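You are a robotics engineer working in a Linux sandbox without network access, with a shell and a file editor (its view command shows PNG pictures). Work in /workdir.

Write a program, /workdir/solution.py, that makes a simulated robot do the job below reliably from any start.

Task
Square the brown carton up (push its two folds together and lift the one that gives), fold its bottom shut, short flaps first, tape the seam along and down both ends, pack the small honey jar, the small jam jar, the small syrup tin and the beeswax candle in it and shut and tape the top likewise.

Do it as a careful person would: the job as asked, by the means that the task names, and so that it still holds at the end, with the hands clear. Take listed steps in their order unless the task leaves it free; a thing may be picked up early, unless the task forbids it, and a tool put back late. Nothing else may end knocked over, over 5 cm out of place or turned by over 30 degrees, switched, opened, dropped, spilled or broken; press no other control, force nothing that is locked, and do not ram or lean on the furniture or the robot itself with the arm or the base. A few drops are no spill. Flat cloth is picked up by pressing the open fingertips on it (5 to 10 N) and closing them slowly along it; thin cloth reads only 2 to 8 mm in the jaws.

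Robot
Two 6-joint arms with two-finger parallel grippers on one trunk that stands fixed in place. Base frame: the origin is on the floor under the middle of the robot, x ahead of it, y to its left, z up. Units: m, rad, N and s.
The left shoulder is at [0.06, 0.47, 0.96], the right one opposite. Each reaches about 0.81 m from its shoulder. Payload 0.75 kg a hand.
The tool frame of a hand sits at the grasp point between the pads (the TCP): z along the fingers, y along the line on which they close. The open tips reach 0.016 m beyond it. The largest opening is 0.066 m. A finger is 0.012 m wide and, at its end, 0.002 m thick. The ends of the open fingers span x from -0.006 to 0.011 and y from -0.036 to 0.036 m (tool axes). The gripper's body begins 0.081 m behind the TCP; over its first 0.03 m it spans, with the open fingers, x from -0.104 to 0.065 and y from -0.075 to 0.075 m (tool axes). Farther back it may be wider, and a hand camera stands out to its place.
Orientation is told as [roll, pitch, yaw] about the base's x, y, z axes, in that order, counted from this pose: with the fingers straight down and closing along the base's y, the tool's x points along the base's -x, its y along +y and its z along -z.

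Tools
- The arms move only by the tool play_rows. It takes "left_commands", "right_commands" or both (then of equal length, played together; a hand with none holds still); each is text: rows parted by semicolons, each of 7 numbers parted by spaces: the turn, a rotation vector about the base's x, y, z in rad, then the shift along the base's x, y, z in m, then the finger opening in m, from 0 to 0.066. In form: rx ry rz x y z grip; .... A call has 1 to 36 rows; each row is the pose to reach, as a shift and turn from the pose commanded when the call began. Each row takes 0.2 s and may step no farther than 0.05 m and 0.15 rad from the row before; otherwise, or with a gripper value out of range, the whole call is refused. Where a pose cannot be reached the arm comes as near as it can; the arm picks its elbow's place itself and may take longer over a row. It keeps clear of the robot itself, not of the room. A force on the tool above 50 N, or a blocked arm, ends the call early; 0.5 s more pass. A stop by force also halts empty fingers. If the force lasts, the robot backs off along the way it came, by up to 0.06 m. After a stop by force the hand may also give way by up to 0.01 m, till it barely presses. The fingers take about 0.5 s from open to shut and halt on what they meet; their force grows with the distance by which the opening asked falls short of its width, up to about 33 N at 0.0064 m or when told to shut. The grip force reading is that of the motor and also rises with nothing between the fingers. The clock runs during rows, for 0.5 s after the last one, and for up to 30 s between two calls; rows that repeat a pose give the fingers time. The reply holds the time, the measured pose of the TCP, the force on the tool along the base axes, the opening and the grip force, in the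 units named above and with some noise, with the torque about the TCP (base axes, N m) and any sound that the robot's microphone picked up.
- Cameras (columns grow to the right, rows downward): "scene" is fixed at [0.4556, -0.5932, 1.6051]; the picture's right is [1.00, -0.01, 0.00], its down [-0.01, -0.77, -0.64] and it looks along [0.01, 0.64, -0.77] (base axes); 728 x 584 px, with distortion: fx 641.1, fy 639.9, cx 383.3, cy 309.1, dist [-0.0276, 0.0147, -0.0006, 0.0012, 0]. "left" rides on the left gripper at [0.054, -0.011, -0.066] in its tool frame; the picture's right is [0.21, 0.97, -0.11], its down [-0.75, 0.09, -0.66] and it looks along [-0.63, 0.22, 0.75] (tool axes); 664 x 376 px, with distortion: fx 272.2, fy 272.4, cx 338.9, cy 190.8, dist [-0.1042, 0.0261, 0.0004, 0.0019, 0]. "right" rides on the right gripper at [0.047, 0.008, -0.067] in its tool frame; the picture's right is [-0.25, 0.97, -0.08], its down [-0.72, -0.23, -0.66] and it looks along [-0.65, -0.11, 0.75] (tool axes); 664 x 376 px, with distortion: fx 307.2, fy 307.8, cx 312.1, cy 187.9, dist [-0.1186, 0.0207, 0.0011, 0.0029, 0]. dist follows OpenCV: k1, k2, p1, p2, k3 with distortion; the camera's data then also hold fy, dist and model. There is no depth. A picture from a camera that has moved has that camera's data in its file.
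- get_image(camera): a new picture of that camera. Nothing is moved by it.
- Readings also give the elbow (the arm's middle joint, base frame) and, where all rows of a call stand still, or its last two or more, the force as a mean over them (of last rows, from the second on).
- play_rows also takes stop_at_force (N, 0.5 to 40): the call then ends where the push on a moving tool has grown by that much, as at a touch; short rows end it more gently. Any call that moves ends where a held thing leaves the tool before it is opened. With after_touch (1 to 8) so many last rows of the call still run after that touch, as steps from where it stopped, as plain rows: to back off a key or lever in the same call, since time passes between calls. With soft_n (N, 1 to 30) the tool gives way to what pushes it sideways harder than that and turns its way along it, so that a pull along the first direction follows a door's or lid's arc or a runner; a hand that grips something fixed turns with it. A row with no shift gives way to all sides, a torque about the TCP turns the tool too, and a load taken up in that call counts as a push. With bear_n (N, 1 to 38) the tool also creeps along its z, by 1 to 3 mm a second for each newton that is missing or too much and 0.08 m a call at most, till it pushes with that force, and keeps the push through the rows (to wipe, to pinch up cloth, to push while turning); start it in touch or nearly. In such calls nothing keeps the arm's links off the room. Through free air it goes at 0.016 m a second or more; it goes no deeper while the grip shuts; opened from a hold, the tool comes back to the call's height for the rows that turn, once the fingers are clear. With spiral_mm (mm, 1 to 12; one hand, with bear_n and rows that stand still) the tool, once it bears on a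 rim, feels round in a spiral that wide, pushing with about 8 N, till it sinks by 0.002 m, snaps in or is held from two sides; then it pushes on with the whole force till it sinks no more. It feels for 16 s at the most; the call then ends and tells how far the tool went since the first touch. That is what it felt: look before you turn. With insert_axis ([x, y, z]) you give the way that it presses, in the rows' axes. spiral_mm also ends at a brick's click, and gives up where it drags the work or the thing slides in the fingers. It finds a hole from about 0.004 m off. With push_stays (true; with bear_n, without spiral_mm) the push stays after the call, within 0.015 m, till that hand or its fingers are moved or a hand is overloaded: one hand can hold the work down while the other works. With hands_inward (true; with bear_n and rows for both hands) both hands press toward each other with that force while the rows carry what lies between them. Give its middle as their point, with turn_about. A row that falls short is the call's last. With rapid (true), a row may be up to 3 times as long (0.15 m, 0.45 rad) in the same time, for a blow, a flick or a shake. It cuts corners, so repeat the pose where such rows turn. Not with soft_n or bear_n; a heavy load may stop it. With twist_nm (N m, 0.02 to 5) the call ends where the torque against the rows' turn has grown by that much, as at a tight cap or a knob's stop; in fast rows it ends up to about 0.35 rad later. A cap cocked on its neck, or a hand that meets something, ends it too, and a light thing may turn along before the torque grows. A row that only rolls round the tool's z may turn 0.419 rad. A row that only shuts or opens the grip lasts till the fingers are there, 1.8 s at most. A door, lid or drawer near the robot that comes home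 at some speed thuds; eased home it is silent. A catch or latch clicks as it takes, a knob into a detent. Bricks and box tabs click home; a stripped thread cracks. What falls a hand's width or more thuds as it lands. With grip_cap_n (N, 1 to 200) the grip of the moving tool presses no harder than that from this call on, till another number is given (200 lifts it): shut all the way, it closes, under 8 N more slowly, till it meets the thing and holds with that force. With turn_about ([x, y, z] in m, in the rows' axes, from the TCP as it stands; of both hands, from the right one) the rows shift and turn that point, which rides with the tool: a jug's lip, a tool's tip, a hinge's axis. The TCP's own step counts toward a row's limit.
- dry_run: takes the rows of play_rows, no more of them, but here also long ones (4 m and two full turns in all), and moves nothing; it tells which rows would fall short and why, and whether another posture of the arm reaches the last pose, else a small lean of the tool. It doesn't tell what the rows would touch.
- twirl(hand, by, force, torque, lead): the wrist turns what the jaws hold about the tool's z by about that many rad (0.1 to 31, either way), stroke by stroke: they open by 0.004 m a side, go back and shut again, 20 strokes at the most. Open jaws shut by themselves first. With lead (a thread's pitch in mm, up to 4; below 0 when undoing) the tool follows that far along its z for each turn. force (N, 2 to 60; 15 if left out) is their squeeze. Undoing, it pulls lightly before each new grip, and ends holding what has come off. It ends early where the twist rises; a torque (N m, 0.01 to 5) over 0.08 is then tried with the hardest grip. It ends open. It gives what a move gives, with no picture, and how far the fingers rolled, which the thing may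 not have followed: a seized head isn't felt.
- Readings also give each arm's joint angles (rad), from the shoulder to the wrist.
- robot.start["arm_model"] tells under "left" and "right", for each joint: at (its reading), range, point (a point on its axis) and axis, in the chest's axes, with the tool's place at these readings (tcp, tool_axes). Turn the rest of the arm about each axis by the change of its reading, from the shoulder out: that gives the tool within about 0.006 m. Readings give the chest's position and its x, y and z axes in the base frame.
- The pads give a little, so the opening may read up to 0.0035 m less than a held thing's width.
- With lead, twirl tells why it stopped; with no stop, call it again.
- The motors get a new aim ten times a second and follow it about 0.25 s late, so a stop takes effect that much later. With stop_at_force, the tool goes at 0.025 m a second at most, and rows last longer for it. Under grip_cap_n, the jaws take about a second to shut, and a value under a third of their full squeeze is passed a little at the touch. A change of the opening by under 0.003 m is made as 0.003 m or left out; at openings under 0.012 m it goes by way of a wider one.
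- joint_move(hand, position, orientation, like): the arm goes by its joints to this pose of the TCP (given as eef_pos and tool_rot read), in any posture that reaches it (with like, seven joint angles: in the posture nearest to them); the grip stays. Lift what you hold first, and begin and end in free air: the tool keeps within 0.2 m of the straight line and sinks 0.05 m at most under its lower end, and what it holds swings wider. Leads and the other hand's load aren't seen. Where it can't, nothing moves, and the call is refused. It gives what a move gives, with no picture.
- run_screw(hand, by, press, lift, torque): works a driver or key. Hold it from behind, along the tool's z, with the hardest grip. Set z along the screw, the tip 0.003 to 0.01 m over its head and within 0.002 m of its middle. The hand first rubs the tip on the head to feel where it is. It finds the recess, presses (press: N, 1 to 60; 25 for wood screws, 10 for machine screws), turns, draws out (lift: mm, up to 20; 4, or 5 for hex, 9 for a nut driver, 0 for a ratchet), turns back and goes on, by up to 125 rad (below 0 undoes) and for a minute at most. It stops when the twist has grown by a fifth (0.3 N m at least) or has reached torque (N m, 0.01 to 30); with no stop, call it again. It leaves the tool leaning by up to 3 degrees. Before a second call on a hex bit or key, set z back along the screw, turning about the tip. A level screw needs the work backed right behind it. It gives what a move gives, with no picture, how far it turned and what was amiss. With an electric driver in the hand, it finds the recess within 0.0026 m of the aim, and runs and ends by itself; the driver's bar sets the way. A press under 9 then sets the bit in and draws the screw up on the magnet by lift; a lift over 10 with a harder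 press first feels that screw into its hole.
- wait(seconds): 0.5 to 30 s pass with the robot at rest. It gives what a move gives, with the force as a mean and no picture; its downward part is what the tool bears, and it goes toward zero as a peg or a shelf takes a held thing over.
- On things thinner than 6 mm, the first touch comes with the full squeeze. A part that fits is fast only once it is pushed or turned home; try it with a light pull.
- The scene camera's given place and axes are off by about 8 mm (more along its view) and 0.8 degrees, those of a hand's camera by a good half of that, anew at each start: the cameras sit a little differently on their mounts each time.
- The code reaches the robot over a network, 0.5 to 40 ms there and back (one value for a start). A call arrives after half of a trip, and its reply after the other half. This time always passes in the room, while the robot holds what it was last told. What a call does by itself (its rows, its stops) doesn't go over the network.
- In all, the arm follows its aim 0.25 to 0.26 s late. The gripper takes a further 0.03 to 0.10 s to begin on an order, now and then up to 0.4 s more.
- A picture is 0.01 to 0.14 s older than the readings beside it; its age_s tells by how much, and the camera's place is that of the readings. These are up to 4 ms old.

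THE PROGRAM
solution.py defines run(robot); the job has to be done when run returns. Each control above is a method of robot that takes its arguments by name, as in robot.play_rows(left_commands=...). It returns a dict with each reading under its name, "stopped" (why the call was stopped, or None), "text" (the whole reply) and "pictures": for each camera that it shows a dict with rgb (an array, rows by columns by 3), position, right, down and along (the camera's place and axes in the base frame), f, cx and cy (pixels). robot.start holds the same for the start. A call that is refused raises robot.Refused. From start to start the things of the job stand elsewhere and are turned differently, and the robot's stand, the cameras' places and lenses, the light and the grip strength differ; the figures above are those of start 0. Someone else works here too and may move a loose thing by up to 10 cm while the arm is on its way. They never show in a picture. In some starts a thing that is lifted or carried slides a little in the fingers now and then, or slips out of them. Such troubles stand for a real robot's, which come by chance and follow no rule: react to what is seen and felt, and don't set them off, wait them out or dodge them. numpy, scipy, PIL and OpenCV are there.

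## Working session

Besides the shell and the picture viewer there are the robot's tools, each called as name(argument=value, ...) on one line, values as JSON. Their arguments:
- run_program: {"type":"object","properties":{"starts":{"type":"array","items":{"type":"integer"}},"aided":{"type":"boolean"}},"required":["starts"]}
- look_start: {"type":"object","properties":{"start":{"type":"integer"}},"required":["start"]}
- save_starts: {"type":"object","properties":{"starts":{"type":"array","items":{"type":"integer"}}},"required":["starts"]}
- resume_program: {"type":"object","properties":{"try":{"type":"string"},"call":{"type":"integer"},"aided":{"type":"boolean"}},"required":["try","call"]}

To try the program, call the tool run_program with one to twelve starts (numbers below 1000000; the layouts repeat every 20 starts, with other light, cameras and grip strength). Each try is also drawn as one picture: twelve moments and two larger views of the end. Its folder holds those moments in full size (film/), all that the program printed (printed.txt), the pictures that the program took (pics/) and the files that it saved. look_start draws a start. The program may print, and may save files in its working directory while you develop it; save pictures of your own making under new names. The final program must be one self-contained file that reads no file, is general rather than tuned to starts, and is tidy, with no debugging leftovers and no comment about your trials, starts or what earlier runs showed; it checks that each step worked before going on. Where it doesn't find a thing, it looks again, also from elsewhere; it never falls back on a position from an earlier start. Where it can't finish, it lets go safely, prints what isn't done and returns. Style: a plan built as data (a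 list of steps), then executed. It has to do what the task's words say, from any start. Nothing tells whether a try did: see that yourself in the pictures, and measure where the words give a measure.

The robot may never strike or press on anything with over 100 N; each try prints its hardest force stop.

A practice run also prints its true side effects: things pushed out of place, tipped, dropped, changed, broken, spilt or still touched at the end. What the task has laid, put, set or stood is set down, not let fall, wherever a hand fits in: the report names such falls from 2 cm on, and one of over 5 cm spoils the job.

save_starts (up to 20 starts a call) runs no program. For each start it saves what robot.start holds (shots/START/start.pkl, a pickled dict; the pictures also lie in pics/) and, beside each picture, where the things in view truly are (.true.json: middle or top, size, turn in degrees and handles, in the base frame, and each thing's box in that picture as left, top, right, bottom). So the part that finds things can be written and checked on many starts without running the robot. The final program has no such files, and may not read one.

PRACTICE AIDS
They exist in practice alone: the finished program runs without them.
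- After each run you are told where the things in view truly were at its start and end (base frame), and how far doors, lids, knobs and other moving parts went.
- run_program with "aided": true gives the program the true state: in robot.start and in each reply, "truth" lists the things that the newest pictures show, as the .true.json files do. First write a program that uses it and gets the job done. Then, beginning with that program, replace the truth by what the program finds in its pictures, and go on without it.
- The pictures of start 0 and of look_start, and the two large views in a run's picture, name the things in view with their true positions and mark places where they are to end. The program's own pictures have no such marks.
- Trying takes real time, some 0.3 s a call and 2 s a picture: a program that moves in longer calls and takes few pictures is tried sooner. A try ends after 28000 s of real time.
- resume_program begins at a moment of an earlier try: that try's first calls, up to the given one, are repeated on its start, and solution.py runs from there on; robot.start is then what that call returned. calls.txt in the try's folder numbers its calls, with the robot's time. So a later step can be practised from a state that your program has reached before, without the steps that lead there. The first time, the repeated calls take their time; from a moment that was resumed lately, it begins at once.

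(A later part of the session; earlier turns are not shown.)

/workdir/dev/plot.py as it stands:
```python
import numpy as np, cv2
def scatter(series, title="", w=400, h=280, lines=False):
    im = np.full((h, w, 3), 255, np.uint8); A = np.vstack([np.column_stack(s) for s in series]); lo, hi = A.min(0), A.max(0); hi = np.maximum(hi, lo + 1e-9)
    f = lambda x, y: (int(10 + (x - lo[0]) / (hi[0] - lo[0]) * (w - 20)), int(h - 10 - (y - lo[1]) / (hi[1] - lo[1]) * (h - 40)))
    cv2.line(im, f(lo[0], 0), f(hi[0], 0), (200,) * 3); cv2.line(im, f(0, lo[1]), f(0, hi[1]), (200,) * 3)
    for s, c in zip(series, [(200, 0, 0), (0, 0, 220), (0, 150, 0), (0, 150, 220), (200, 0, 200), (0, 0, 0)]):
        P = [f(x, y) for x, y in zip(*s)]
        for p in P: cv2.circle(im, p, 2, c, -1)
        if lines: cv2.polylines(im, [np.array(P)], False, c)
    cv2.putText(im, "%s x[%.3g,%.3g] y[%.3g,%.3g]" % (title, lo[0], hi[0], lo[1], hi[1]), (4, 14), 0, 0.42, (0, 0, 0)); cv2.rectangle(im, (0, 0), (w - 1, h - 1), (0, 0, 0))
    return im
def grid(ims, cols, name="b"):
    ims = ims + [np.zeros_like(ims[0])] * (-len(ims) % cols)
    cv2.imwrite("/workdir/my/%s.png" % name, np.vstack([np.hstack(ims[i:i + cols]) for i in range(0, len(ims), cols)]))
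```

```bash
cd /workdir/dev && cat dj.py mj.py w.py mkd lm.py; cat mj_extra.py
```

```text
# ======== dev harness
import pickle, io, glob, os, time, traceback
np.set_printoptions(suppress=True, linewidth=200, precision=3)
def tdict(r): return {t["name"].replace("brown carton ", ""): t for t in (r.get("truth") or [])}
def flat_frame(T):
    a = np.array(T["back wall"]["pivot"]); b = np.array(T["left wall"]["centre"])
    ey = unit((b - a) * [1, 1, 0]); ex = np.cross(ey, Z); o = a + ey * 0.29; o[2] = a[2] - 0.0095
    return Pose(o, np.column_stack([ex, ey, Z]))
def ints(v): return "(" + ",".join("%d" % round(x) for x in v) + ")"
class Pk(pickle.Pickler):
    def persistent_id(s, o):
        if isinstance(o, type) and globals().get(o.__name__) is o and o.__module__ == Pose.__module__: return o.__name__
        if isinstance(o, Spy): return "robot"
class Unpk(pickle.Unpickler):
    def persistent_load(s, n): return None if n == "robot" else globals()[n]
def dumps(o):
    f = io.BytesIO(); Pk(f).dump(o); return f.getvalue()
def loads(b): return Unpk(io.BytesIO(b)).load()
def records(path):
    with open(path, "rb") as f:
        while True:
            try: yield pickle.load(f)
            except EOFError: return
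class Spy:
    """wraps the robot: keeps the truth, logs the pictures"""
    def __init__(s, robot): s.r = robot; s.start = robot.start; s.Refused = robot.Refused; s.T = tdict(robot.start); s.first = dict(s.T); s.n = 0; s.fresh = {}
    def __getattr__(s, name):
        def call(**k):
            r = getattr(s.r, name)(**k); s.n += 1; s.fresh = tdict(r); s.T.update(s.fresh); s.first = {**s.T, **s.first}; s.last = r
            if name != "get_image":
                odd = [l for l in r["text"].split("\n") if not l.startswith(("clock", "left_", "right_", "chest", "left joints", "right joints", "stops so"))]
                if odd: note("TEXT", s.n, " | ".join(odd)[:200])
            return r
        return call
def note(*a):
    with open("notes.txt", "a") as f: print(*a, file=f)
def true_carton(T, M, like):
    """carton model from the truth, with the conventions of the model like"""
    k = {n: M @ np.array(T[n + " wall"]["centre"]) for n in ("left", "right", "back")}; c = (k["left"] + k["right"]) / 2; F = like.frame
    ey = unit(k["left"] - k["right"]); sy = np.sign(ey @ F.R[:, 1]); u = unit(k["back"] - c); su = np.sign(u @ F.R[:, 0])
    C = Carton(np.r_[c[:2], like.place[2], rad(heading(ey * sy) - 90)]); C.on_flaps, C.lying = like.on_flaps, like.lying; C.shear[0] = math.asin(u @ ey * su * sy)
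    end = "bottom" if like.on_flaps else "top"; names = [("back", "front")[int(su < 0)], ("left", "right")[int(sy < 0)], ("back", "front")[int(su > 0)], ("left", "right")[int(sy > 0)]]
    C.flaps = np.radians([T.get(f"{n} {end} flap", dict(now=0))["now"] for n in names]); C.dz = c[2] - C.frame.p[2]
    return C
def cdiff(C, D): return "%s yaw%.0f sh%.0f/%.0f fl%s/%s" % (ints((C.place - D.place)[:3] @ table_frame(D.place).R * 1000), deg(wrap(C.place[3] - D.place[3])), deg(C.shear[0]), deg(D.shear[0]), ints(np.degrees(C.flaps)), ints(np.degrees(D.flaps)))
def harness(Base):
    class DevJob(Base):
        def __init__(s, robot):
            super().__init__(Spy(robot)); s.M = Pose(); s.tag = "start"; s.done = []
            if robot.start["clock"] > 0.5:
                key = np.r_[robot.start["left_eef_pos"], robot.start["right_eef_pos"]]; best = (9, None)
                for f in sorted(glob.glob("/workdir/runs/*/marks.pkl"))[::-1][:80]:
                    for st in records(f):
                        d = norm(st["key"] - key) + 0.00002 * abs(st["clock"] - robot.start["clock"])
                        if d < best[0]: best = (d, st, f)
                spy = s.robot; s.__dict__.update(loads(best[1]["state"])); s.robot = spy; spy.T = {**best[1]["T"], **spy.T}; s.take(dict(robot.start, stopped=None))
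                print("resumed", best[2].split("/")[-2], best[1]["tag"], "%.4f" % best[0])
        def state(s): return dumps({k: v for k, v in s.__dict__.items() if k not in ("robot", "reply", "views")})
        def mark(s, tag):
            note("MARK", tag, "call", s.robot.n, "t=%.1f" % s.reply["clock"]); s.tag = tag
            pickle.dump(dict(tag=tag, n=s.robot.n, clock=s.reply["clock"], key=np.r_[s.reply["left_eef_pos"], s.reply["right_eef_pos"]], state=s.state(), T=s.robot.T, reply={k: v for k, v in s.reply.items() if k != "pictures"}), open("marks.pkl", "ab"))
        def look(s, *eyes):
            views = []
            for eye in eyes:
                for v in super().look(eye):
                    views.append(v); p = s.robot.last["pictures"][v.camera.name]
                    pickle.dump(dict(n=s.robot.n, tag=s.tag, cam=v.camera.name, pic={k: x for k, x in p.items() if k != "rgb"}, T=dict(s.robot.T), fresh=list(s.robot.fresh), state=s.state()), open("looks.pkl", "ab"))
            return views
        def true(s, name): return next((t for k, t in s.robot.T.items() if name in k), None)
        def err(s, th):
            t = s.true(th.name)
            if th.place is None: return th.name[:2] + " MISS%.2f" % getattr(th, "score", 0)
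            if not t: return th.name[:2] + "?"
            e = th.frame.inv() @ (s.M @ np.array(t["centre"])) * 1000; e[2] = (deg(th.place[3]) - t["yaw"] + 90) % 180 - 90
            return "%s%.2f/%d%s" % (th.name[:2], th.score, getattr(th, "support", 0), ints(e if len(th.yaws) > 1 else e[:2]))
        def survey(s):
            super().survey()
            if "back wall" in s.robot.T:
                s.M = s.flat.frame @ flat_frame(s.robot.T).inv(); pickle.dump(s.robot.first, open("truth.pkl", "wb"))
                note(ints((s.M @ s.flat.frame.p - s.flat.frame.p) * 1000), ints(s.table.half[:2] * 200), "scene" in s.cameras, *[s.err(t) for t in (s.gun, *s.items)])
        def track(s, views, **k):
            if not hasattr(Base, "track"): D = true_carton(s.robot.T, s.M, s.carton); note("guess", cdiff(s.carton, D), "dz%.0f" % (D.dz * 1000)); s.carton.__dict__.update(D.__dict__); return
            r = super().track(views, **k)
            if s.robot.T: note("track", cdiff(s.carton, true_carton(s.robot.T, s.M, s.carton)), r)
            return r
        def pick(s, th, choose):
            r = super().pick(th, choose); note("picked", th.name, r[0].name, "w%.3f" % r[0].width, "score %.2f" % th.score); return r
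        def find_again(s, th, views, radius):
            ok = super().find_again(th, views, radius); note("again", len(views), ok, s.err(th)); return ok
        def angles(s):
            return " ".join("%s=%.0f" % ("".join(w[0] if w != "back" else "k" for w in n.split()[:2]), t["now"]) for n, t in sorted(s.robot.T.items()) if "now" in t and abs(t["now"]) > 1.6 and n not in ("back wall", "right wall"))
        def say(s, tag="", arms=None, F=Pose()):
            note(tag, *["%s%s e%s F%s" % (a.name[0].upper(), ints(F.inv() @ a.pose.p * 1000), ints((a.pose.p - a.goal.p) @ F.R * 1000), ints(a.force @ F.R)) for a in (s.arms if arms is None else arms)], s.angles())
    return DevJob
def dev_run(robot, *steps):
    j = harness(Job)(robot)
    try:
        for name in steps:
            if name not in j.done: getattr(j, name.split(":")[0])(*name.split(":")[2:]); j.done.append(name); j.mark(name)
    except (Trouble, robot.Refused) as e: print("TROUBLE", name, str(e)[:200], [f.lineno for f in traceback.extract_tb(e.__traceback__)][1:]); note("TROUBLE", e)
    return j
"""ideal mock of the job on true layouts: mj.py 'step step' layouts"""
exec(open("/workdir/dev/lm.py").read())
class Mock:
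    class Refused(Exception): pass
    def boot(s): s.now = dict(s.start); s.arms = {h: Arm(h, s.start) for h in HANDS}; s.t = 0
    def play_rows(s, **k):
        for h, a in s.arms.items():
            if h + "_commands" in k:
                rows = k[h + "_commands"].split(";"); real = getattr(s.j, h); q = real.q_sent.copy(); P = real.chain(q); q[[0, 3, 5]] *= -a.side; w = float(rows[-1].split()[6])
                s.now.update({h + "_eef_pos": list(P.p), h + "_tool_rot": list(Rotation.from_matrix(P.R @ DOWN.T).as_euler("xyz")), h + "_joint angles": list(np.insert(q, 2, 0)), h + "_grip_width": max(w, s.j.between.get(h, 0))})
        s.t += 0.5 + 0.2 * len(rows); s.now["clock"] = s.t; s.now["text"] = "heard: rip snap"
        return dict(s.now)
    def joint_move(s, hand, **k): return s.play_rows(**{hand + "_commands": "0 0 0 0 0 0 %f" % s.now[hand + "_grip_width"]})
    def wait(s, seconds): return dict(s.now)
class MJ(Job):
    def look(s, *e): return []
    def find_again(s, *a): return True
    def track(s, *a, **k): return True
    def say(s, *a, **k): pass
    def mark(s, *a): pass
    def pick(s, th, choose):
        def c():
            r = choose(); s.between[r[0].name] = r[2]; return r
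        p = th.place.copy(); r = super().pick(th, c); s.log.append(th.name[:3] + ints(p[:2] * 100)); return r
    def put(s, arm, frame, *a, **k):
        super().put(arm, frame, *a, **k); s.between[arm.name] = 0; s.log[-1] += ints(frame.p[:2] * 100)
if os.path.exists("/workdir/dev/mj_extra.py"): exec(open("/workdir/dev/mj_extra.py").read())
def mock(n, steps):
    r = Mock(); j = layout(n, MJ, r); r.boot(); r.j = j; j.between = {}; j.log = []; t = time.time()
    try:
        for a in j.arms: j.swing(a, mirrored(a, *REST))
        for name in steps: getattr(j, name.split(":")[0])(*name.split(":")[2:])
        print(n, "ok %.0fs/%.0fs" % (r.t, time.time() - t), *j.log, flush=True)
    except Trouble as e: print(n, name, e, ["%s:%d" % (f.name, f.lineno) for f in traceback.extract_tb(e.__traceback__) if "p7" in f.filename or "p6" in f.filename or "p8" in f.filename], *j.log, flush=True)
    return j
if __name__ == "__main__" and len(sys.argv) > 1 and sys.argv[0].endswith("mj.py"):
    for n in map(int, sys.argv[2:] or range(20)): mock(n, sys.argv[1].split())
"""offline: loads all parts + harness; looks(run_dir) rebuilds the views"""
import glob as _g, os as _o, sys
for _f in sorted(_g.glob("/workdir/dev/p[0-9]_*.py")) + ["/workdir/dev/dj.py"]: exec(compile(open(_f).read(), _f, "exec"))
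from plot import grid
def rdir(run, n=""): return sorted(_g.glob(f"/workdir/runs/{run:03d}_*{n}"))[0]
class State: pass
def state(blob):
    j = object.__new__(globals().get("Job", Worker)); j.__dict__.update(loads(blob)); return j
def looks(d, j=None, tags=None):
    """views of a run, tied to the cameras of state j (default: last mark)"""
    j = j or state(list(records(d + "/marks.pkl"))[-1]["state"]); cams = {c.name: c for c in j.cameras.values()}; out = []
    files = [f for f in sorted(_g.glob(d + "/pics/*.png"), key=lambda f: int(_o.path.basename(f).split("_")[0]))]; R = list(records(d + "/looks.pkl")); files = files[-len(R):]
    for r, f in zip(R, files):
        if r["cam"] not in cams or (tags and r["tag"] not in tags): continue
        assert r["cam"] in f
        then = state(r["state"]); c = cams[r["cam"]]
        if c.arm: a = getattr(then, c.name); keep = c.arm.reading, c.arm.q; c.arm.reading, c.arm.q = a.reading, a.q
        v = View(c, dict(r["pic"], rgb=cv2.imread(f)[..., ::-1].copy())); v.then, v.T, v.tag, v.n, v.fresh = then, r["T"], r["tag"], r["n"], r["fresh"]; out.append(v)
        if c.arm: c.arm.reading, c.arm.q = keep
    return j, out
def draw(v, P=(), col=(0, 255, 0), im=None, s=1, px=False):
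    if im is None: im = cv2.resize(v.rgb[..., ::-1], None, fx=s, fy=s, interpolation=cv2.INTER_CUBIC if s > 1 else cv2.INTER_AREA)
    if len(P):
        for u in (P if px else v.project(np.reshape(P, (-1, 3)))):
            if v.holds(u): cv2.circle(im, tuple((((u + .5) * s - .5) * 16).astype(int)), 16, col, -1, cv2.LINE_AA, 4)
    return im
def patch(v, im, c, r=0.05, size=100):
    k = r * v.focus[0] / (v.pose.inv() @ c)[2]; u = v.project(c); h = size / 2
    return cv2.warpAffine(im, np.array([[k / h, 0, u[0] - k], [0, k / h, u[1] - k]]), (size, size), flags=cv2.WARP_INVERSE_MAP | cv2.INTER_LINEAR)
#!/bin/bash
# mkd step step ... : dev solution that runs these Job methods
cd /workdir/dev; s=""; for a in "$@"; do s="$s, \"$a\""; done; (cat p[0-9]_*.py dj.py; echo "def run(robot): dev_run(robot$s)") > ../solution.py; python3 -m py_compile ../solution.py; date
"""offline job on a true layout"""
exec(open("/workdir/dev/w.py").read())
LAY = pickle.load(open("/workdir/dev/lay.pkl", "rb"))
EDGE = {0: (334, -30, 9), 1: (245, -51, -2), 2: (212, -60, -6), 3: (281, 7, 13), 4: (236, -8, 8), 5: (243, -116, -9), 6: (280, 11, 10), 7: (222, -71, -1), 8: (286, -35, -4), 9: (238, -55, -7), 14: (250, -50, 0), 16: (250, -50, 0)}
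def layout(n, cls=None, robot=None):
    r = robot or State(); r.start = pickle.load(open(f"/workdir/shots/{n}/start.pkl", "rb")); j = (cls or Job)(r); T = LAY[n]; F = flat_frame(T); j.level = z = F.p[2]
    j.flat.place = np.r_[F.p, rad(heading(F.R[:, 0]))]
    for th in (*j.items, j.gun):
        t = [t for k, t in T.items() if th.name in k][0]; th.place = np.r_[t["centre"][:2], z, rad(t["yaw"])]
    t = T.get("carton leaflet", dict(centre=[0.84, 0, 0], yaw=-69) if n == 0 else dict(centre=[0.8, 0, 0], yaw=-90)); j.leaflet.place = np.r_[(np.array(t["centre"]) - spin(Z, t["yaw"] + 90) @ X * 0.103)[:2], z, rad(t["yaw"] + 90)]
    if n in EDGE: x, y, a = EDGE[n]; j.table = Solid(Pose((x / 1e3, y / 1e3, z - 0.4), spin(Z, a)) @ Pose(X * 0.35), (0.35, 0.6, 0.4))
    else: j.table = state(list(records(rdir(53, 100 + n) + "/marks.pkl"))[-1]["state"]).table; j.table.pose.p[2] = z - 0.4
    g = lattice(np.arange(0.14, 0.92, 0.015), np.arange(-0.78, 0.78, 0.015), [z]).reshape(-1, 3); j.spots = g[(j.table.distance(g - Z * 0.1) < -0.055)]
    return j
```

```bash
cd /workdir/dev && cat gun.py; sed -n '/^def run/,$p' ../runs/049_*/solution.py | head -80; grep -n "^def \|^class " ../runs/049_*/solution.py | tail -20; cat e19.py e20.py
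```

```text
ROLLER = vec(0.1415, -0.0505, 0)
def grab(b, tilt=10, at=-0.062):
    L, R = b.arms
    b.move({R: [(Pose((0.45, -0.45, 0.95), aim(-30, 0)), OPEN)]}, by_joints=True); b.pic("right"); b.move({R: [OPEN]})
    g = tdict(b.reply).get("red tape gun", dict(centre=[0.522, -0.478, 0.77], yaw=-63)); G = Pose(g["centre"], spin(Z, g["yaw"]))
    H = Pose((at, -0.0168 - 0.004, 0), aim(0, tilt, 180)) @ TIP
    b.move({R: [(G @ H + Z * 0.07, 0.05)]}, by_joints=True); b.move({R: [G @ H + Z * 0.058]})
    b.move({R: [R.goal + Z * -0.058]}); b.move({R: [0.0] * 4}); print("width", R.width)
    held = R.pose.inv() @ G
    b.keep["held"] = (held.p, held.R); b.keep["G"] = (G.p, G.R)
    b.move({R: [R.goal + Z * 0.15]}, step=0.02)
    return held
def gunsay(b, tag):
    R = b.right; G = R.pose @ Pose(*b.keep["held"]); g = tdict(b.reply).get("red tape gun")
    s = ""
    if g: s = "slip c%s h%s" % (ints(G.inv() @ g["centre"] * 1000), ints((G.inv() @ g["handles"][0] - vec(-.094, -.0168, 0)) * 1000) if "handles" in g else "")
    print(tag, "roller", ints(b.F.inv() @ (G @ ROLLER) * 1000), "e", ints((G @ ROLLER - R.goal @ Pose(*b.keep["held"]) @ ROLLER) @ b.F.R * 1000), "F", ints(R.force @ b.F.R), s, " ".join(w for w in angles(b.reply, b.F).split() if w[:2] not in ("lb", "rb", "lw", "rw", "t9")))
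def nose(travel, lean):
    """gun axes: nose down, going along the azimuth travel, handle leading by lean"""
    return spin(Z, travel) @ spin(Y, lean) @ np.column_stack([-Z, -X, Y])
def regrip(b):
    """correct held by the truth (translation only)"""
    R = b.right; held = Pose(*b.keep["held"]); g = tdict(b.reply).get("red tape gun")
    G = R.pose @ held; dc = G.inv() @ g["centre"]; dh = G.inv() @ g["handles"][0] - vec(-.094, -.0168, 0)
    if norm(dc) > 0.04: return held
    w = np.cross(X, (dc - dh)) / 0.094
    held = held @ Pose(dc, rotv(w)); b.keep["held"] = (held.p, held.R); print("regrip", ints(dc * 1000), ints(np.degrees(w)))
    return held
def run(robot):
    b = Dev(robot); L, R = b.arms
    C = b.F; held = regrip(b); roller = held @ ROLLER; ey = C.R[:, 1]
    b.say("carton", [])
    G = lambda y, z, lean, x=0.0: C @ Pose((x, y, z), nose(90, lean)) @ Pose(-ROLLER) @ held.inv()
    P = lambda y, z, lean, f: R.pressing(G(y, z, lean), f, roller)
    H = lambda y, z: C @ Pose((0.003, y, z), aim(-90, 45, 0))
    K = lambda y, z, x=0.02: C @ Pose((x, y, z), aim(-125, 55, 0))
    b.move({L: [L.pressing(H(0.02, 0.004), -Z * 22)]}, step=0.01); b.say("hold", [L])
    b.move({R: [G(-0.15, -0.045, -35)]})
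    for f in (2, 4, 6, 8, 10, 12):
        b.move({R: [P(-0.136, -0.045, -35, ey * f)]}, step=0.01); gunsay(b, "f%d" % f)
        if "heard" in b.reply["text"]: break
    b.move({R: [P(-0.136, -0.012, -35, ey * (f + 1))]}, step=0.005); gunsay(b, "up")
    b.move({R: [G(-0.145, -0.005, -35), G(-0.135, 0.025, -20), G(-0.112, 0.025, 0), P(-0.112, 0.012, 0, -Z * 9)]}, step=0.01); gunsay(b, "top")
    b.move({R: [P(-0.04, 0.012, 0, -Z * 9)]}, step=0.008); gunsay(b, "top"); b.pic("scene", "left")
    b.move({L: [H(0.02, 0.004), H(0.03, 0.04), C @ Pose((0.15, 0.1, 0.06), aim(-120, 50, 0))]}); b.say("free", [])
    b.move({R: [P(0.03, 0.012, 20, -Z * 9), P(0.112, 0.012, 50, -Z * 9)]}, step=0.008); gunsay(b, "top"); b.pic("scene", "left")
    b.move({R: [G(0.112, 0.025, 50), G(0.135, 0.022, 60), G(0.148, 0.0, 65), G(0.145, -0.015, 65)]}, step=0.01); gunsay(b, "over")
    b.move({L: [(K(0.0, 0.04, 0.15), 0.0), K(0.0, 0.03), K(0, 0.004), L.pressing(K(0, 0.004), -Z * 22)]}); b.say("hold", [L])
    for f in (2, 4, 6, 8, 10, 12):
        b.move({R: [P(0.136, -0.015, 65, -ey * f)]}, step=0.01); gunsay(b, "f%d" % f)
        if "heard" in b.reply["text"]: break
    b.move({R: [P(0.136, -0.05, 65, -ey * (f + 1))]}, step=0.005); gunsay(b, "down"); b.mark("down")
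    b.move({R: [G(0.16, -0.05, 60), G(0.17, -0.04, 30)]}, step=0.01); gunsay(b, "cut")
    b.move({R: [G(0.17, 0.06, 30, -0.02)]}, step=0.01); gunsay(b, "cut")
    b.move({L: [K(0, 0.004), K(0.0, 0.04), K(0.0, 0.04, 0.15)]})
    b.move({R: [G(0.0, 0.08, 0, -0.08)]}, step=0.02); gunsay(b, "cut")
    b.move({L: [C @ Pose((0.15, 0.22, 0.04), aim(-130, 60, 0)), (C @ Pose((0.12, 0.24, -0.02), aim(-130, 60, 0)), OPEN)]}); b.pic("scene", "left")
32:def wrap(angle):
36:def rotv(v):
40:def logr(turn):
44:def spin(axis, degrees):
48:def heading(v):
52:def aim(azimuth, tilt, roll=0.0):
57:class Pose:
94:class Arm:
183:class Body:
292:def tdict(r): return {t["name"].replace("brown carton ", ""): t for t in (r.get("truth") or [])}
293:def flat_frame(T):
297:def angles(r, F):
302:def ints(v): return "(" + ",".join("%d" % round(x) for x in v) + ")"
303:class Dev(Body):
347:def standing(b):
357:def grab(b, tilt=10, at=-0.062):
368:def gunsay(b, tag):
373:def nose(travel, lean):
376:def regrip(b):
383:def run(robot):
def run(robot):
    b = Dev(robot); L, R = b.arms
    C = Pose((0.4125, -0.03, 0.877), spin(Z, 30)); b.F = C
    def side(C, arm, a, rho=0.07, off=0.005):
        s = arm.side; A = aim(-65, 38, 0) if s > 0 else aim(65, 38, 0)
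        return Pose(C @ (s * (0.087 - rho * math.sin(rad(a)) + off * math.cos(rad(a))), 0, 0.0505 + rho * math.cos(rad(a)) + off * math.sin(rad(a))), A)
    b.move({a: [(side(C, a, -20) + Z * 0.035, 0.0), side(C, a, -20)] for a in b.arms})
    b.move({arm: [side(C, arm, a) for a in (-5, 10, 20, 30, 45, 60)] for arm in b.arms}, step=0.006); b.say("s60")
    D = Pose((0.42, -0.07, C.p[2]), spin(Z, 42))
    b.move({arm: [side(C.blend(D, i / 6), arm, 60) for i in range(1, 7)] for arm in b.arms}, step=0.01); b.F = C = D
    b.move({arm: [side(C, arm, a) for a in (75, 90, 100)] for arm in b.arms}, step=0.006)
    b.move({arm: [side(C, arm, a) for a in (75, 50, 30)] + [side(C, arm, 30) + Z * 0.04] for arm in b.arms}); b.say("rel", [])
    t = tdict(b.reply)["brown carton"]; C = Pose(t["centre"], spin(Z, t["yaw"] + 90)) @ Pose((0.087, 0, 0.0525)); b.F = C; print(C.p, t["yaw"]); C = b.F = C if t["yaw"] > -59 else D + Z * 0.0525
    held = grab(b, 0, -0.048); R.load = (4.4, TIP @ (held @ vec(0.02, 0, 0))); b.move({R: [R.goal + Z * 0.1]}); gunsay(b, "up")
    G = lambda y, z, lean, x=-0.010: C @ Pose((x, y, z), nose(90, lean)) @ Pose(-ROLLER) @ held.inv()
    H = lambda y, z: C @ Pose((0, y, z), aim(-90, 45, 0))
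    b.move({L: [(H(0.02, 0.09), OPEN)]}, by_joints=True); b.move({L: [H(0.02, 0.05), (H(0.02, 0.035), 0.05), (H(0.02, 0.015), 0.04), H(0.02, -0.014)]}, step=0.008); b.say("hold", [L])
    b.swing(R, G(-0.2, 0.02, -30, -0.05), vec(0, 0, 1.6, 0, -1, 0)); b.move({R: [G(-0.16, -0.055, -30)]}); gunsay(b, "near"); b.mark("near")
    b.move({R: [G(-0.122, -0.055, -30)]}, step=0.006); gunsay(b, "touch")
    b.move({R: [G(-0.122, 0.0, -30)]}, step=0.006); gunsay(b, "edge"); b.pic("left")
    b.move({R: [G(-0.118, 0.002, -10), G(-0.11, 0.002, 0), G(-0.04, 0.002, 0)]}, step=0.006); gunsay(b, "top"); b.pic("scene", "left"); b.mark("top")
    b.move({R: [G(-0.04, 0.06, 0)]}); gunsay(b, "lift");  b.pic("left")
    b.move({R: [G(-0.25, 0.08, 0, -0.1)]}); gunsay(b, "away"); b.pic("scene", "left")
def run(robot):
    b = Dev(robot); L, R = b.arms
    C = b.F; held = Pose(*b.keep["held"]); R.load = (4.4, TIP @ (held @ vec(0.02, 0, 0)))
    def sl():
        G = R.pose @ held; g = tdict(b.reply).get("red tape gun"); print(g and ints(G.inv() @ g["centre"] * 1000), end=" ")
    b.move({R: [0.0] * 20}); sl()
    q = vec(0.1, -0.05, 1.85, 0, 0.3, -0.5); q0 = R.q_sent
    for i in range(1, 6): b.move({R: [R.place(q0 + (q - q0) * i / 5)]}, by_joints=True, step=0.02, turn=0.08); sl()
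    q[4] = -0.3; b.swing(R, R.place(q), q); gunsay(b, "flip")
    G = lambda y, z, lean, x=-0.004: C @ Pose((x, y, z), nose(90, lean)) @ Pose(-ROLLER) @ held.inv()
    H = lambda y, z: C @ Pose((0.003, y, z), aim(-90, 45, 0))
    b.move({L: [(H(0.02, 0.09), OPEN)]}, by_joints=True); b.move({L: [H(0.02, 0.05), (H(0.02, 0.035), 0.05), (H(0.02, 0.015), 0.04), H(0.02, -0.014)]}, step=0.008)
    b.move({R: [G(-0.18, 0.02, -30)]}, by_joints=True); b.move({R: [G(-0.16, -0.055, -30)]}); gunsay(b, "near"); b.mark("near")
    b.move({R: [G(-0.126, -0.055, -30)]}, step=0.006); gunsay(b, "touch")
    b.move({R: [G(-0.126, 0.0, -30)]}, step=0.006); b.pic("left")
    b.move({R: [G(-0.120, 0.002, -10), G(-0.11, 0.002, 0), G(-0.04, 0.002, 0)]}, step=0.006); gunsay(b, "top"); b.pic("scene", "left"); b.mark("top")
    b.move({R: [G(-0.04, 0.06, 0)]}); b.pic("left")
    b.move({R: [G(-0.28, 0.06, 0, -0.05)]}); b.pic("scene", "left")
```

```bash
cd /workdir/dev && ./mkd survey square_up fold_short_flaps inspect
```

```text
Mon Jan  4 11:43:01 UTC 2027
```

run_program(starts=[7,1,2], aided=true)

```text
start 7: the program ran to its end; ended at 131 s after 90 calls; force stops 1, the hardest at 55 N; side effects: gift carton right is still touched; picture: runs/054_start7/film.png
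truly, at the start (base frame, m): brown carton middle [0.435, 0.008, 0.743], turned -102.0 degrees; small honey jar middle [0.351, 0.247, 0.775], turned -174.0 degrees; brown carton inside top [0.392, 0.017, 0.829], turned -102.0 degrees; small jam jar middle [0.483, 0.26, 0.772], turned 170.0 degrees; small syrup tin middle [0.303, -0.389, 0.776], turned 125.0 degrees; beeswax candle middle [0.565, -0.293, 0.77], turned 32.0 degrees; brown carton left bottom flap middle [0.354, 0.061, 0.75], turned to 0.0 degrees (shut 90.0, open 0.0); brown carton front bottom flap middle [0.343, 0.027, 0.743], turned to 0.0 degrees (shut 90.0, open 0.0); brown carton left wall middle [0.442, 0.042, 0.75], turned to 2.0 degrees (shut 90.0, open 0.0); brown carton back bottom flap middle [0.308, -0.139, 0.752], turned to 0.0 degrees (shut 90.0, open 0.0); brown carton right bottom flap middle [0.305, -0.174, 0.746], turned to -0.0 degrees (shut 90.0, open 0.0); brown carton back wall middle [0.4, -0.158, 0.752], turned to 178.0 degrees (shut 90.0, open 0.0); brown carton left top flap middle [0.53, 0.024, 0.75], turned to 0.0 degrees (shut 90.0, open 0.0); brown carton right wall middle [0.393, -0.193, 0.746], turned to 2.0 degrees (shut 90.0, open 0.0); brown carton front top flap middle [0.527, -0.011, 0.743], turned to 0.0 degrees (shut 90.0, open 0.0); brown carton back top flap middle [0.492, -0.178, 0.752], turned to 0.0 degrees (shut 90.0, open 0.0)
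truly, at the end (base frame, m): brown carton middle [0.449, 0.017, 0.8], turned -101.0 degrees; small honey jar middle [0.351, 0.247, 0.775], turned -174.0 degrees; brown carton inside top [0.413, 0.067, 0.876], turned -101.0 degrees; small jam jar middle [0.414, 0.365, 0.772], turned 170.0 degrees; small syrup tin middle [0.284, -0.522, 0.776], turned 128.0 degrees; beeswax candle middle [0.565, -0.293, 0.77], turned 32.0 degrees; brown carton right wall middle [0.417, -0.158, 0.902], turned to 2.0 degrees (shut 90.0, open 0.0); brown carton back wall middle [0.423, -0.124, 0.891], turned to 178.0 degrees (shut 90.0, open 0.0); brown carton right top flap middle [0.505, -0.174, 0.902], turned to -0.0 degrees (shut 90.0, open 0.0); brown carton left wall middle [0.456, 0.051, 0.789], turned to 2.0 degrees (shut 90.0, open 0.0); brown carton back top flap middle [0.515, -0.141, 0.891], turned to 0.0 degrees (shut 90.0, open 0.0); brown carton right bottom flap middle [0.328, -0.141, 0.902], turned to -0.0 degrees (shut 90.0, open 0.0); brown carton back bottom flap middle [0.331, -0.107, 0.891], turned to 0.0 degrees (shut 90.0, open 0.0); brown carton left top flap middle [0.544, 0.034, 0.789], turned to 0.0 degrees (shut 90.0, open 0.0); brown carton left bottom flap middle [0.367, 0.068, 0.789], turned to 0.0 degrees (shut 90.0, open 0.0); carton leaflet middle [0.757, 0.004, 0.874], turned -78.0 degrees
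truly, parts that move: brown carton left bottom flap turns from 90 (shut) to 0 (open) degrees: 0 at the start, 0 to 0 on the way, 0 at the end; brown carton front bottom flap turns from 90 (shut) to 0 (open) degrees: 0 at the start, 0 to 0 on the way, 0 at the end; brown carton left wall turns from 90 (shut) to 0 (open) degrees: 2 at the start, 2 to 2 on the way, 2 at the end; brown carton back bottom flap turns from 90 (shut) to 0 (open) degrees: 0 at the start, 0 to 0 on the way, 0 at the end; brown carton right bottom flap turns from 90 (shut) to 0 (open) degrees: -0 at the start, -0 to -0 on the way, -0 at the end; brown carton back wall turns from 90 (shut) to 0 (open) degrees: 178 at the start, 178 to 178 on the way, 178 at the end; brown carton left top flap turns from 90 (shut) to 0 (open) degrees: 0 at the start, 0 to 0 on the way, 0 at the end; brown carton right wall turns from 90 (shut) to 0 (open) degrees: 2 at the start, 2 to 2 on the way, 2 at the end
TROUBLE square_up the move was stopped (stopped in row 20 (right hand): the force on the tool passed its limit at 55 N (the readings are from after the stop); the commanded pose is now the measured one) [1311, 1013]

start 1: the program ran to its end; ended at 144 s after 101 calls; force stops 0; side effects: gift carton right is still touched; picture: runs/054_start1/film.png
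truly, at the start (base frame, m): brown carton middle [0.487, 0.015, 0.733], turned -91.0 degrees; small honey jar middle [0.301, -0.303, 0.765], turned -161.0 degrees; brown carton inside top [0.443, 0.015, 0.819], turned -91.0 degrees; small jam jar middle [0.469, 0.223, 0.762], turned 89.0 degrees; small syrup tin middle [0.363, 0.241, 0.766], turned 18.0 degrees; beeswax candle middle [0.487, -0.315, 0.76], turned 67.0 degrees; brown carton left bottom flap middle [0.398, 0.051, 0.74], turned to 0.0 degrees (shut 90.0, open 0.0); brown carton front bottom flap middle [0.394, 0.016, 0.733], turned to 0.0 degrees (shut 90.0, open 0.0); brown carton left wall middle [0.488, 0.05, 0.74], turned to 2.0 degrees (shut 90.0, open 0.0); brown carton back bottom flap middle [0.391, -0.154, 0.742], turned to 0.0 degrees (shut 90.0, open 0.0); brown carton back wall middle [0.485, -0.155, 0.742], turned to 178.0 degrees (shut 90.0, open 0.0); brown carton left top flap middle [0.578, 0.049, 0.74], turned to 0.0 degrees (shut 90.0, open 0.0); brown carton front top flap middle [0.581, 0.014, 0.733], turned to 0.0 degrees (shut 90.0, open 0.0)
truly, at the end (base frame, m): brown carton middle [0.513, -0.011, 0.753], turned -82.0 degrees; small honey jar middle [0.301, -0.303, 0.765], turned -161.0 degrees; brown carton inside top [0.467, -0.003, 0.838], turned -82.0 degrees; small jam jar middle [0.41, 0.357, 0.762], turned 89.0 degrees; small syrup tin middle [0.353, 0.286, 0.766], turned 7.0 degrees; beeswax candle middle [0.374, -0.361, 0.76], turned 67.0 degrees; brown carton back wall middle [0.537, -0.174, 0.799], turned to 175.2 degrees (shut 90.0, open 0.0); brown carton back bottom flap middle [0.444, -0.187, 0.799], turned to 0.0 degrees (shut 90.0, open 0.0); brown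 carton back top flap middle [0.63, -0.16, 0.799], turned to 0.2 degrees (shut 90.0, open 0.0); brown carton left wall middle [0.508, 0.025, 0.758], turned to 4.8 degrees (shut 90.0, open 0.0); brown carton left top flap middle [0.597, 0.038, 0.758], turned to -0.1 degrees (shut 90.0, open 0.0); brown carton left bottom flap middle [0.419, 0.012, 0.758], turned to -0.4 degrees (shut 90.0, open 0.0); brown carton front top flap middle [0.606, 0.002, 0.753], turned to 0.4 degrees (shut 90.0, open 0.0); brown carton front bottom flap middle [0.42, -0.025, 0.753], turned to 0.1 degrees (shut 90.0, open 0.0); red tape gun middle [0.51, -0.492, 0.76], turned -28.0 degrees; carton leaflet middle [0.756, 0.005, 0.864], turned -95.0 degrees
truly, parts that move: brown carton left bottom flap turns from 90 (shut) to 0 (open) degrees: 0 at the start, -0.4 to 0.5 on the way, -0.4 at the end; brown carton front bottom flap turns from 90 (shut) to 0 (open) degrees: 0 at the start, -0.1 to 0.4 on the way, 0.1 at the end; brown carton left wall turns from 90 (shut) to 0 (open) degrees: 2 at the start, 2 to 9 on the way, 4.8 at the end; brown carton back bottom flap turns from 90 (shut) to 0 (open) degrees: 0 at the start, 0 to 0 on the way, 0 at the end; brown carton back wall turns from 90 (shut) to 0 (open) degrees: 178 at the start, 171 to 178 on the way, 175.2 at the end; brown carton left top flap turns from 90 (shut) to 0 (open) degrees: 0 at the start, -0.1 to 0.8 on the way, -0.1 at the end; brown carton front top flap turns from 90 (shut) to 0 (open) degrees: 0 at the start, -0.6 to 0.4 on the way, 0.4 at the end; brown carton right bottom flap turns from 90 (shut) to 0 (open) degrees: -0 at the start, -0 to 0.1 on the way, 0.1 at the end
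TROUBLE square_up the move was stopped (stopped in row 11 (right hand): the arm was blocked (hand on something outside); the commanded pose is now the measured one) [1311, 1013]

start 2: the program ran to its end; ended at 154 s after 104 calls; force stops 1, the hardest at 55 N; side effects: gift carton right is still touched; picture: runs/054_start2/film.png
truly, at the start (base frame, m): small honey jar middle [0.534, 0.169, 0.765], turned -66.0 degrees; brown carton inside top [0.365, 0.038, 0.819], turned -103.0 degrees; small jam jar middle [0.449, -0.395, 0.762], turned 15.0 degrees; small syrup tin middle [0.36, 0.229, 0.766], turned 24.0 degrees; beeswax candle middle [0.287, -0.338, 0.759], turned -17.0 degrees; brown carton back wall middle [0.37, -0.137, 0.742], turned to 178.0 degrees (shut 90.0, open 0.0); brown carton back bottom flap middle [0.279, -0.116, 0.742], turned to 0.0 degrees (shut 90.0, open 0.0); brown carton right wall middle [0.362, -0.172, 0.735], turned to 2.0 degrees (shut 90.0, open 0.0); brown carton right bottom flap middle [0.274, -0.151, 0.735], turned to -0.0 degrees (shut 90.0, open 0.0); brown carton left bottom flap middle [0.329, 0.083, 0.739], turned to 0.0 degrees (shut 90.0, open 0.0); brown carton back top flap middle [0.461, -0.159, 0.742], turned to 0.0 degrees (shut 90.0, open 0.0); brown carton right top flap middle [0.449, -0.192, 0.735], turned to -0.0 degrees (shut 90.0, open 0.0); brown carton left wall middle [0.417, 0.062, 0.739], turned to 2.0 degrees (shut 90.0, open 0.0); brown carton front bottom flap middle [0.317, 0.05, 0.732], turned to 0.0 degrees (shut 90.0, open 0.0); brown carton left top flap middle [0.504, 0.042, 0.739], turned to 0.0 degrees (shut 90.0, open 0.0); brown carton front top flap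 middle [0.5, 0.007, 0.732], turned to 0.0 degrees (shut 90.0, open 0.0)
truly, at the end (base frame, m): brown carton middle [0.425, 0.046, 0.79], turned -104.0 degrees; small honey jar middle [0.626, 0.209, 0.765], turned -69.0 degrees; brown carton inside top [0.392, 0.097, 0.866], turned -104.0 degrees; small jam jar middle [0.449, -0.395, 0.762], turned 15.0 degrees; small syrup tin middle [0.341, 0.252, 0.766], turned 25.0 degrees; beeswax candle middle [0.248, -0.344, 0.759], turned -17.0 degrees; brown carton right wall middle [0.381, -0.127, 0.891], turned to 2.0 degrees (shut 90.0, open 0.0); brown carton back wall middle [0.39, -0.094, 0.88], turned to 178.0 degrees (shut 90.0, open 0.0); brown carton right top flap middle [0.469, -0.149, 0.891], turned to -0.0 degrees (shut 90.0, open 0.0); brown carton left wall middle [0.433, 0.079, 0.779], turned to 2.0 degrees (shut 90.0, open 0.0); brown carton back top flap middle [0.481, -0.117, 0.88], turned to 0.0 degrees (shut 90.0, open 0.0); brown carton right bottom flap middle [0.294, -0.105, 0.891], turned to -0.0 degrees (shut 90.0, open 0.0); brown carton back bottom flap middle [0.299, -0.071, 0.88], turned to 0.0 degrees (shut 90.0, open 0.0); brown carton left top flap middle [0.52, 0.057, 0.779], turned to 0.0 degrees (shut 90.0, open 0.0); brown carton left bottom flap middle [0.346, 0.101, 0.779], turned to 0.0 degrees (shut 90.0, open 0.0); brown carton front top flap middle [0.516, 0.023, 0.79], turned to 0.0 degrees (shut 90.0, open 0.0)
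truly, parts that move: brown carton back wall turns from 90 (shut) to 0 (open) degrees: 178 at the start, 178 to 178 on the way, 178 at the end; brown carton back bottom flap turns from 90 (shut) to 0 (open) degrees: 0 at the start, 0 to 0 on the way, 0 at the end; brown carton right wall turns from 90 (shut) to 0 (open) degrees: 2 at the start, 2 to 2 on the way, 2 at the end; brown carton right bottom flap turns from 90 (shut) to 0 (open) degrees: -0 at the start, -0 to -0 on the way, -0 at the end; brown carton left bottom flap turns from 90 (shut) to 0 (open) degrees: 0 at the start, 0 to 0 on the way, 0 at the end; brown carton back top flap turns from 90 (shut) to 0 (open) degrees: 0 at the start, 0 to 0 on the way, 0 at the end; brown carton right top flap turns from 90 (shut) to 0 (open) degrees: -0 at the start, -0 to -0 on the way, -0 at the end; brown carton left wall turns from 90 (shut) to 0 (open) degrees: 2 at the start, 2 to 2 on the way, 2 at the end
TROUBLE square_up the move was stopped (stopped in row 20 (right hand): the force on the tool passed its limit at 55 N (the readings are from after the stop); the commanded pose is now the measured one) [1311, 1013]
```

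```bash
cd /workdir && for s in 7 1 2; do cut -c1-200 runs/054_start$s/notes.txt; echo; done; cat dev/e12.py | head -40
```

```text
(-6,-3,-2) (69,120) True ta0.88/785(0,-1,0) ho0.75/256(1,0) ja0.84/239(0,0) sy0.97/346(1,1,2) ca1.03/347(-1,1)
MARK survey call 58 t=64.8
again 2 True ja0.81/102(1,-1)
picked jam jar left w0.051 score 0.81
again 2 True sy1.09/64(0,0,-2)
picked syrup tin right w0.035 score 1.09
MARK parked call 82 t=115.9
over L(0,129,10) e(0,-1,-1) F(-9,3,4) R(-1,-280,35) e(-1,0,-1) F(-5,-1,5) lw=2
down L(0,130,2) e(0,0,-1) F(-10,3,6) R(0,-281,29) e(0,0,1) F(-6,-7,12) lw=2
push L(4,106,2) e(4,8,-1) F(-9,9,6) R(0,-281,29) e(0,0,1) F(-6,-8,13) lw=2
TEXT 90 stopped in row 20 (right hand): the force on the tool passed its limit at 55 N (the readings are from after the stop); the commanded pose is now the measured one
TROUBLE the move was stopped (stopped in row 20 (right hand): the force on the tool passed its limit at 55 N (the readings are from after the stop); the commanded pose is now the measured one)

(5,1,-2) (68,120) True ta0.87/698(2,1,1) ho0.72/247(1,-1) ja0.77/281(-1,1) sy1.02/350(1,-1,-1) ca1.08/295(0,0)
MARK survey call 58 t=65.6
again 2 True ja0.79/98(-1,0)
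picked jam jar left w0.051 score 0.79
again 2 True ca1.27/71(0,-1)
picked candle right w0.043 score 1.27
MARK parked call 83 t=116.7
over L(3,130,12) e(3,0,1) F(0,1,4) R(0,-281,35) e(0,-1,-1) F(-7,-1,5) lw=2
down L(1,130,2) e(1,0,-1) F(-7,4,5) R(0,-281,31) e(0,0,3) F(-13,-5,14) lw=2
push L(3,103,2) e(3,5,-1) F(-9,7,5) R(0,-281,31) e(0,0,3) F(-12,-4,13) lw=2
lift L(6,107,1) e(6,9,-2) F(-13,14,13) R(31,-157,190) e(31,-43,3) F(-7,-31,11) lw=2
TEXT 95 heard: thud
give way L(0,238,106) e(0,0,-2) F(-7,0,5) R(2,-114,185) e(2,0,-2) F(-6,-5,0) lw=9
overbend L(0,238,107) e(0,0,-1) F(-8,-1,6) R(-1,-107,237) e(-1,-1,-7) F(7,3,-4) lw=9
go round L(0,108,97) e(0,0,-1) F(-9,4,6) R(-1,-273,107) e(-1,-1,-3) F(-7,0,4) lw=2
TEXT 101 stopped in row 11 (right hand): the arm was blocked (hand on something outside); the commanded pose is now the measured one
TROUBLE the move was stopped (stopped in row 11 (right hand): the arm was blocked (hand on something outside); the commanded pose is now the measured one)

(-4,-1,2) (69,120) True ta0.93/600(0,2,0) ho0.75/328(0,0) ja0.86/382(0,1) sy0.96/314(-1,0,0) ca1.25/273(1,0)
MARK survey call 58 t=66.5
again 2 True ho0.79/89(0,-1)
picked honey jar left w0.051 score 0.79
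again 2 True sy1.07/105(-1,0,-1)
picked syrup tin left w0.036 score 1.07
again 2 True ca1.33/78(0,0)
picked candle right w0.044 score 1.33
MARK parked call 96 t=136.2
over L(1,131,10) e(1,1,-1) F(-10,2,5) R(0,-282,35) e(0,-1,-1) F(-6,-2,6) lw=2
down L(1,131,1) e(1,1,-2) F(-10,1,5) R(1,-282,30) e(1,-1,2) F(-5,-8,16) lw=2
push L(3,101,2) e(3,3,-1) F(-10,5,5) R(1,-282,30) e(1,-1,2) F(-6,-9,17) lw=2
TEXT 104 stopped in row 20 (right hand): the force on the tool passed its limit at 55 N (the readings are from after the stop); the commanded pose is now the measured one
TROUBLE the move was stopped (stopped in row 20 (right hand): the force on the tool passed its limit at 55 N (the readings are from after the stop); the commanded pose is now the measured one)

def lower(p, A, w=OPEN):
    return Pose(p, A) @ Pose((0, np.sign(A[2, 1]) * w / 2, 0))
def run(robot):
    b = Dev(robot); L, R = b.arms; F = b.F; T = tdict(robot.start)
    b.swing(L, Pose((0.35, 0.3, 1.0), aim(-20, 10))); b.swing(R, Pose((0.35, -0.3, 1.0), aim(20, 10)))
    b.shift_item(L, T["small jam jar"], (0.5, 0.45)); b.shift_item(L, T["small honey jar"], (0.38, 0.45))
    b.shift_item(R, T["beeswax candle"], (0.66, -0.36))
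    P = lambda x, y, z, A: F @ Pose((x, y, z), A)
    LO = lambda x, y, z, A: F @ lower((x, y, z), A)
    AL = aim(-90, 42, -90); AR = aim(90, 58, 90); HL = aim(-90, 90, -90); HR = aim(90, 90, 90)
    b.move({L: [(P(0, 0.15, 0.10, AL), 0.0)], R: [(LO(0, -0.31, 0.10, AR), OPEN)]}, by_joints=True); b.mark("parked")
    b.move({L: [P(0, 0.13, 0.02, AL), P(0, 0.13, 0.002, AL)], R: [LO(0, -0.298, 0.02, AR), LO(0, -0.298, 0.004, AR)]}); b.say("dn")
    b.move({R: [LO(0, -0.265, 0.005, AR)]}, step=0.007); b.say("push")
    arc = lambda a, r, t=58: LO(0, -0.110 - r * math.cos(rad(a)), 0.002 + r * math.sin(rad(a)), aim(90, t, 90))
    for leg in ([(10, .155), (20, .156), (30, .157), (45, .157)], [(60, .157), (75, .157), (94, .157)]):
        b.move({R: [arc(*a) for a in leg]}, step=0.015); b.say("a%d" % leg[-1][0], [R])
    b.mark("sq")
    b.move({L: [P(0, 0.155, 0.04, AL), (P(0, 0.27, 0.108, HL), OPEN)]})
    b.move({R: [arc(105, .157), arc(113, .158), arc(124, .160), arc(133, .161)]}, step=0.012); b.say("over", [R])
    b.move({R: [arc(126, .172), arc(113, .182), arc(100, .193), arc(95, .215)]}, step=0.012); b.say("back", [R])
    b.move({R: [(P(0, -0.24, 0.22, HR), 0.0), P(0, -0.26, 0.11, HR)], L: [P(0, 0.14, 0.095, HL)]}); b.say("off", []); b.mark("off")
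    b.move({R: [P(0, -0.24, 0.095, HR), P(0, -0.17, 0.095, HR), P(0, -0.115, 0.102, HR)]}, step=0.015); b.say("right")
    b.move({R: [OPEN] * 2}); b.say("open", [])
    def hands(z, turn=0, gap=0.226, shear=0):
        C = P(0, 0.012, z, spin(Y, turn))
        return {L: C @ Pose((0, gap / 2, 0.01 + shear), HL), R: C @ Pose((0, -gap / 2, 0.017 - shear), HR)}
    def go(*states, **k):
        H = [hands(*s) for s in states]; b.move({a: [h[a] for h in H] for a in b.arms}, **k)
    go((0.085,)); b.say("clamp")
    go((0.19,), *[(0.19, t) for t in range(10, 91, 10)]); b.say("turned", [])
    go((0.135, 90)); b.say("down"); b.mark("down")
    go((0.135, 90, 0.29)); b.say("free", []); b.mark("free")
```

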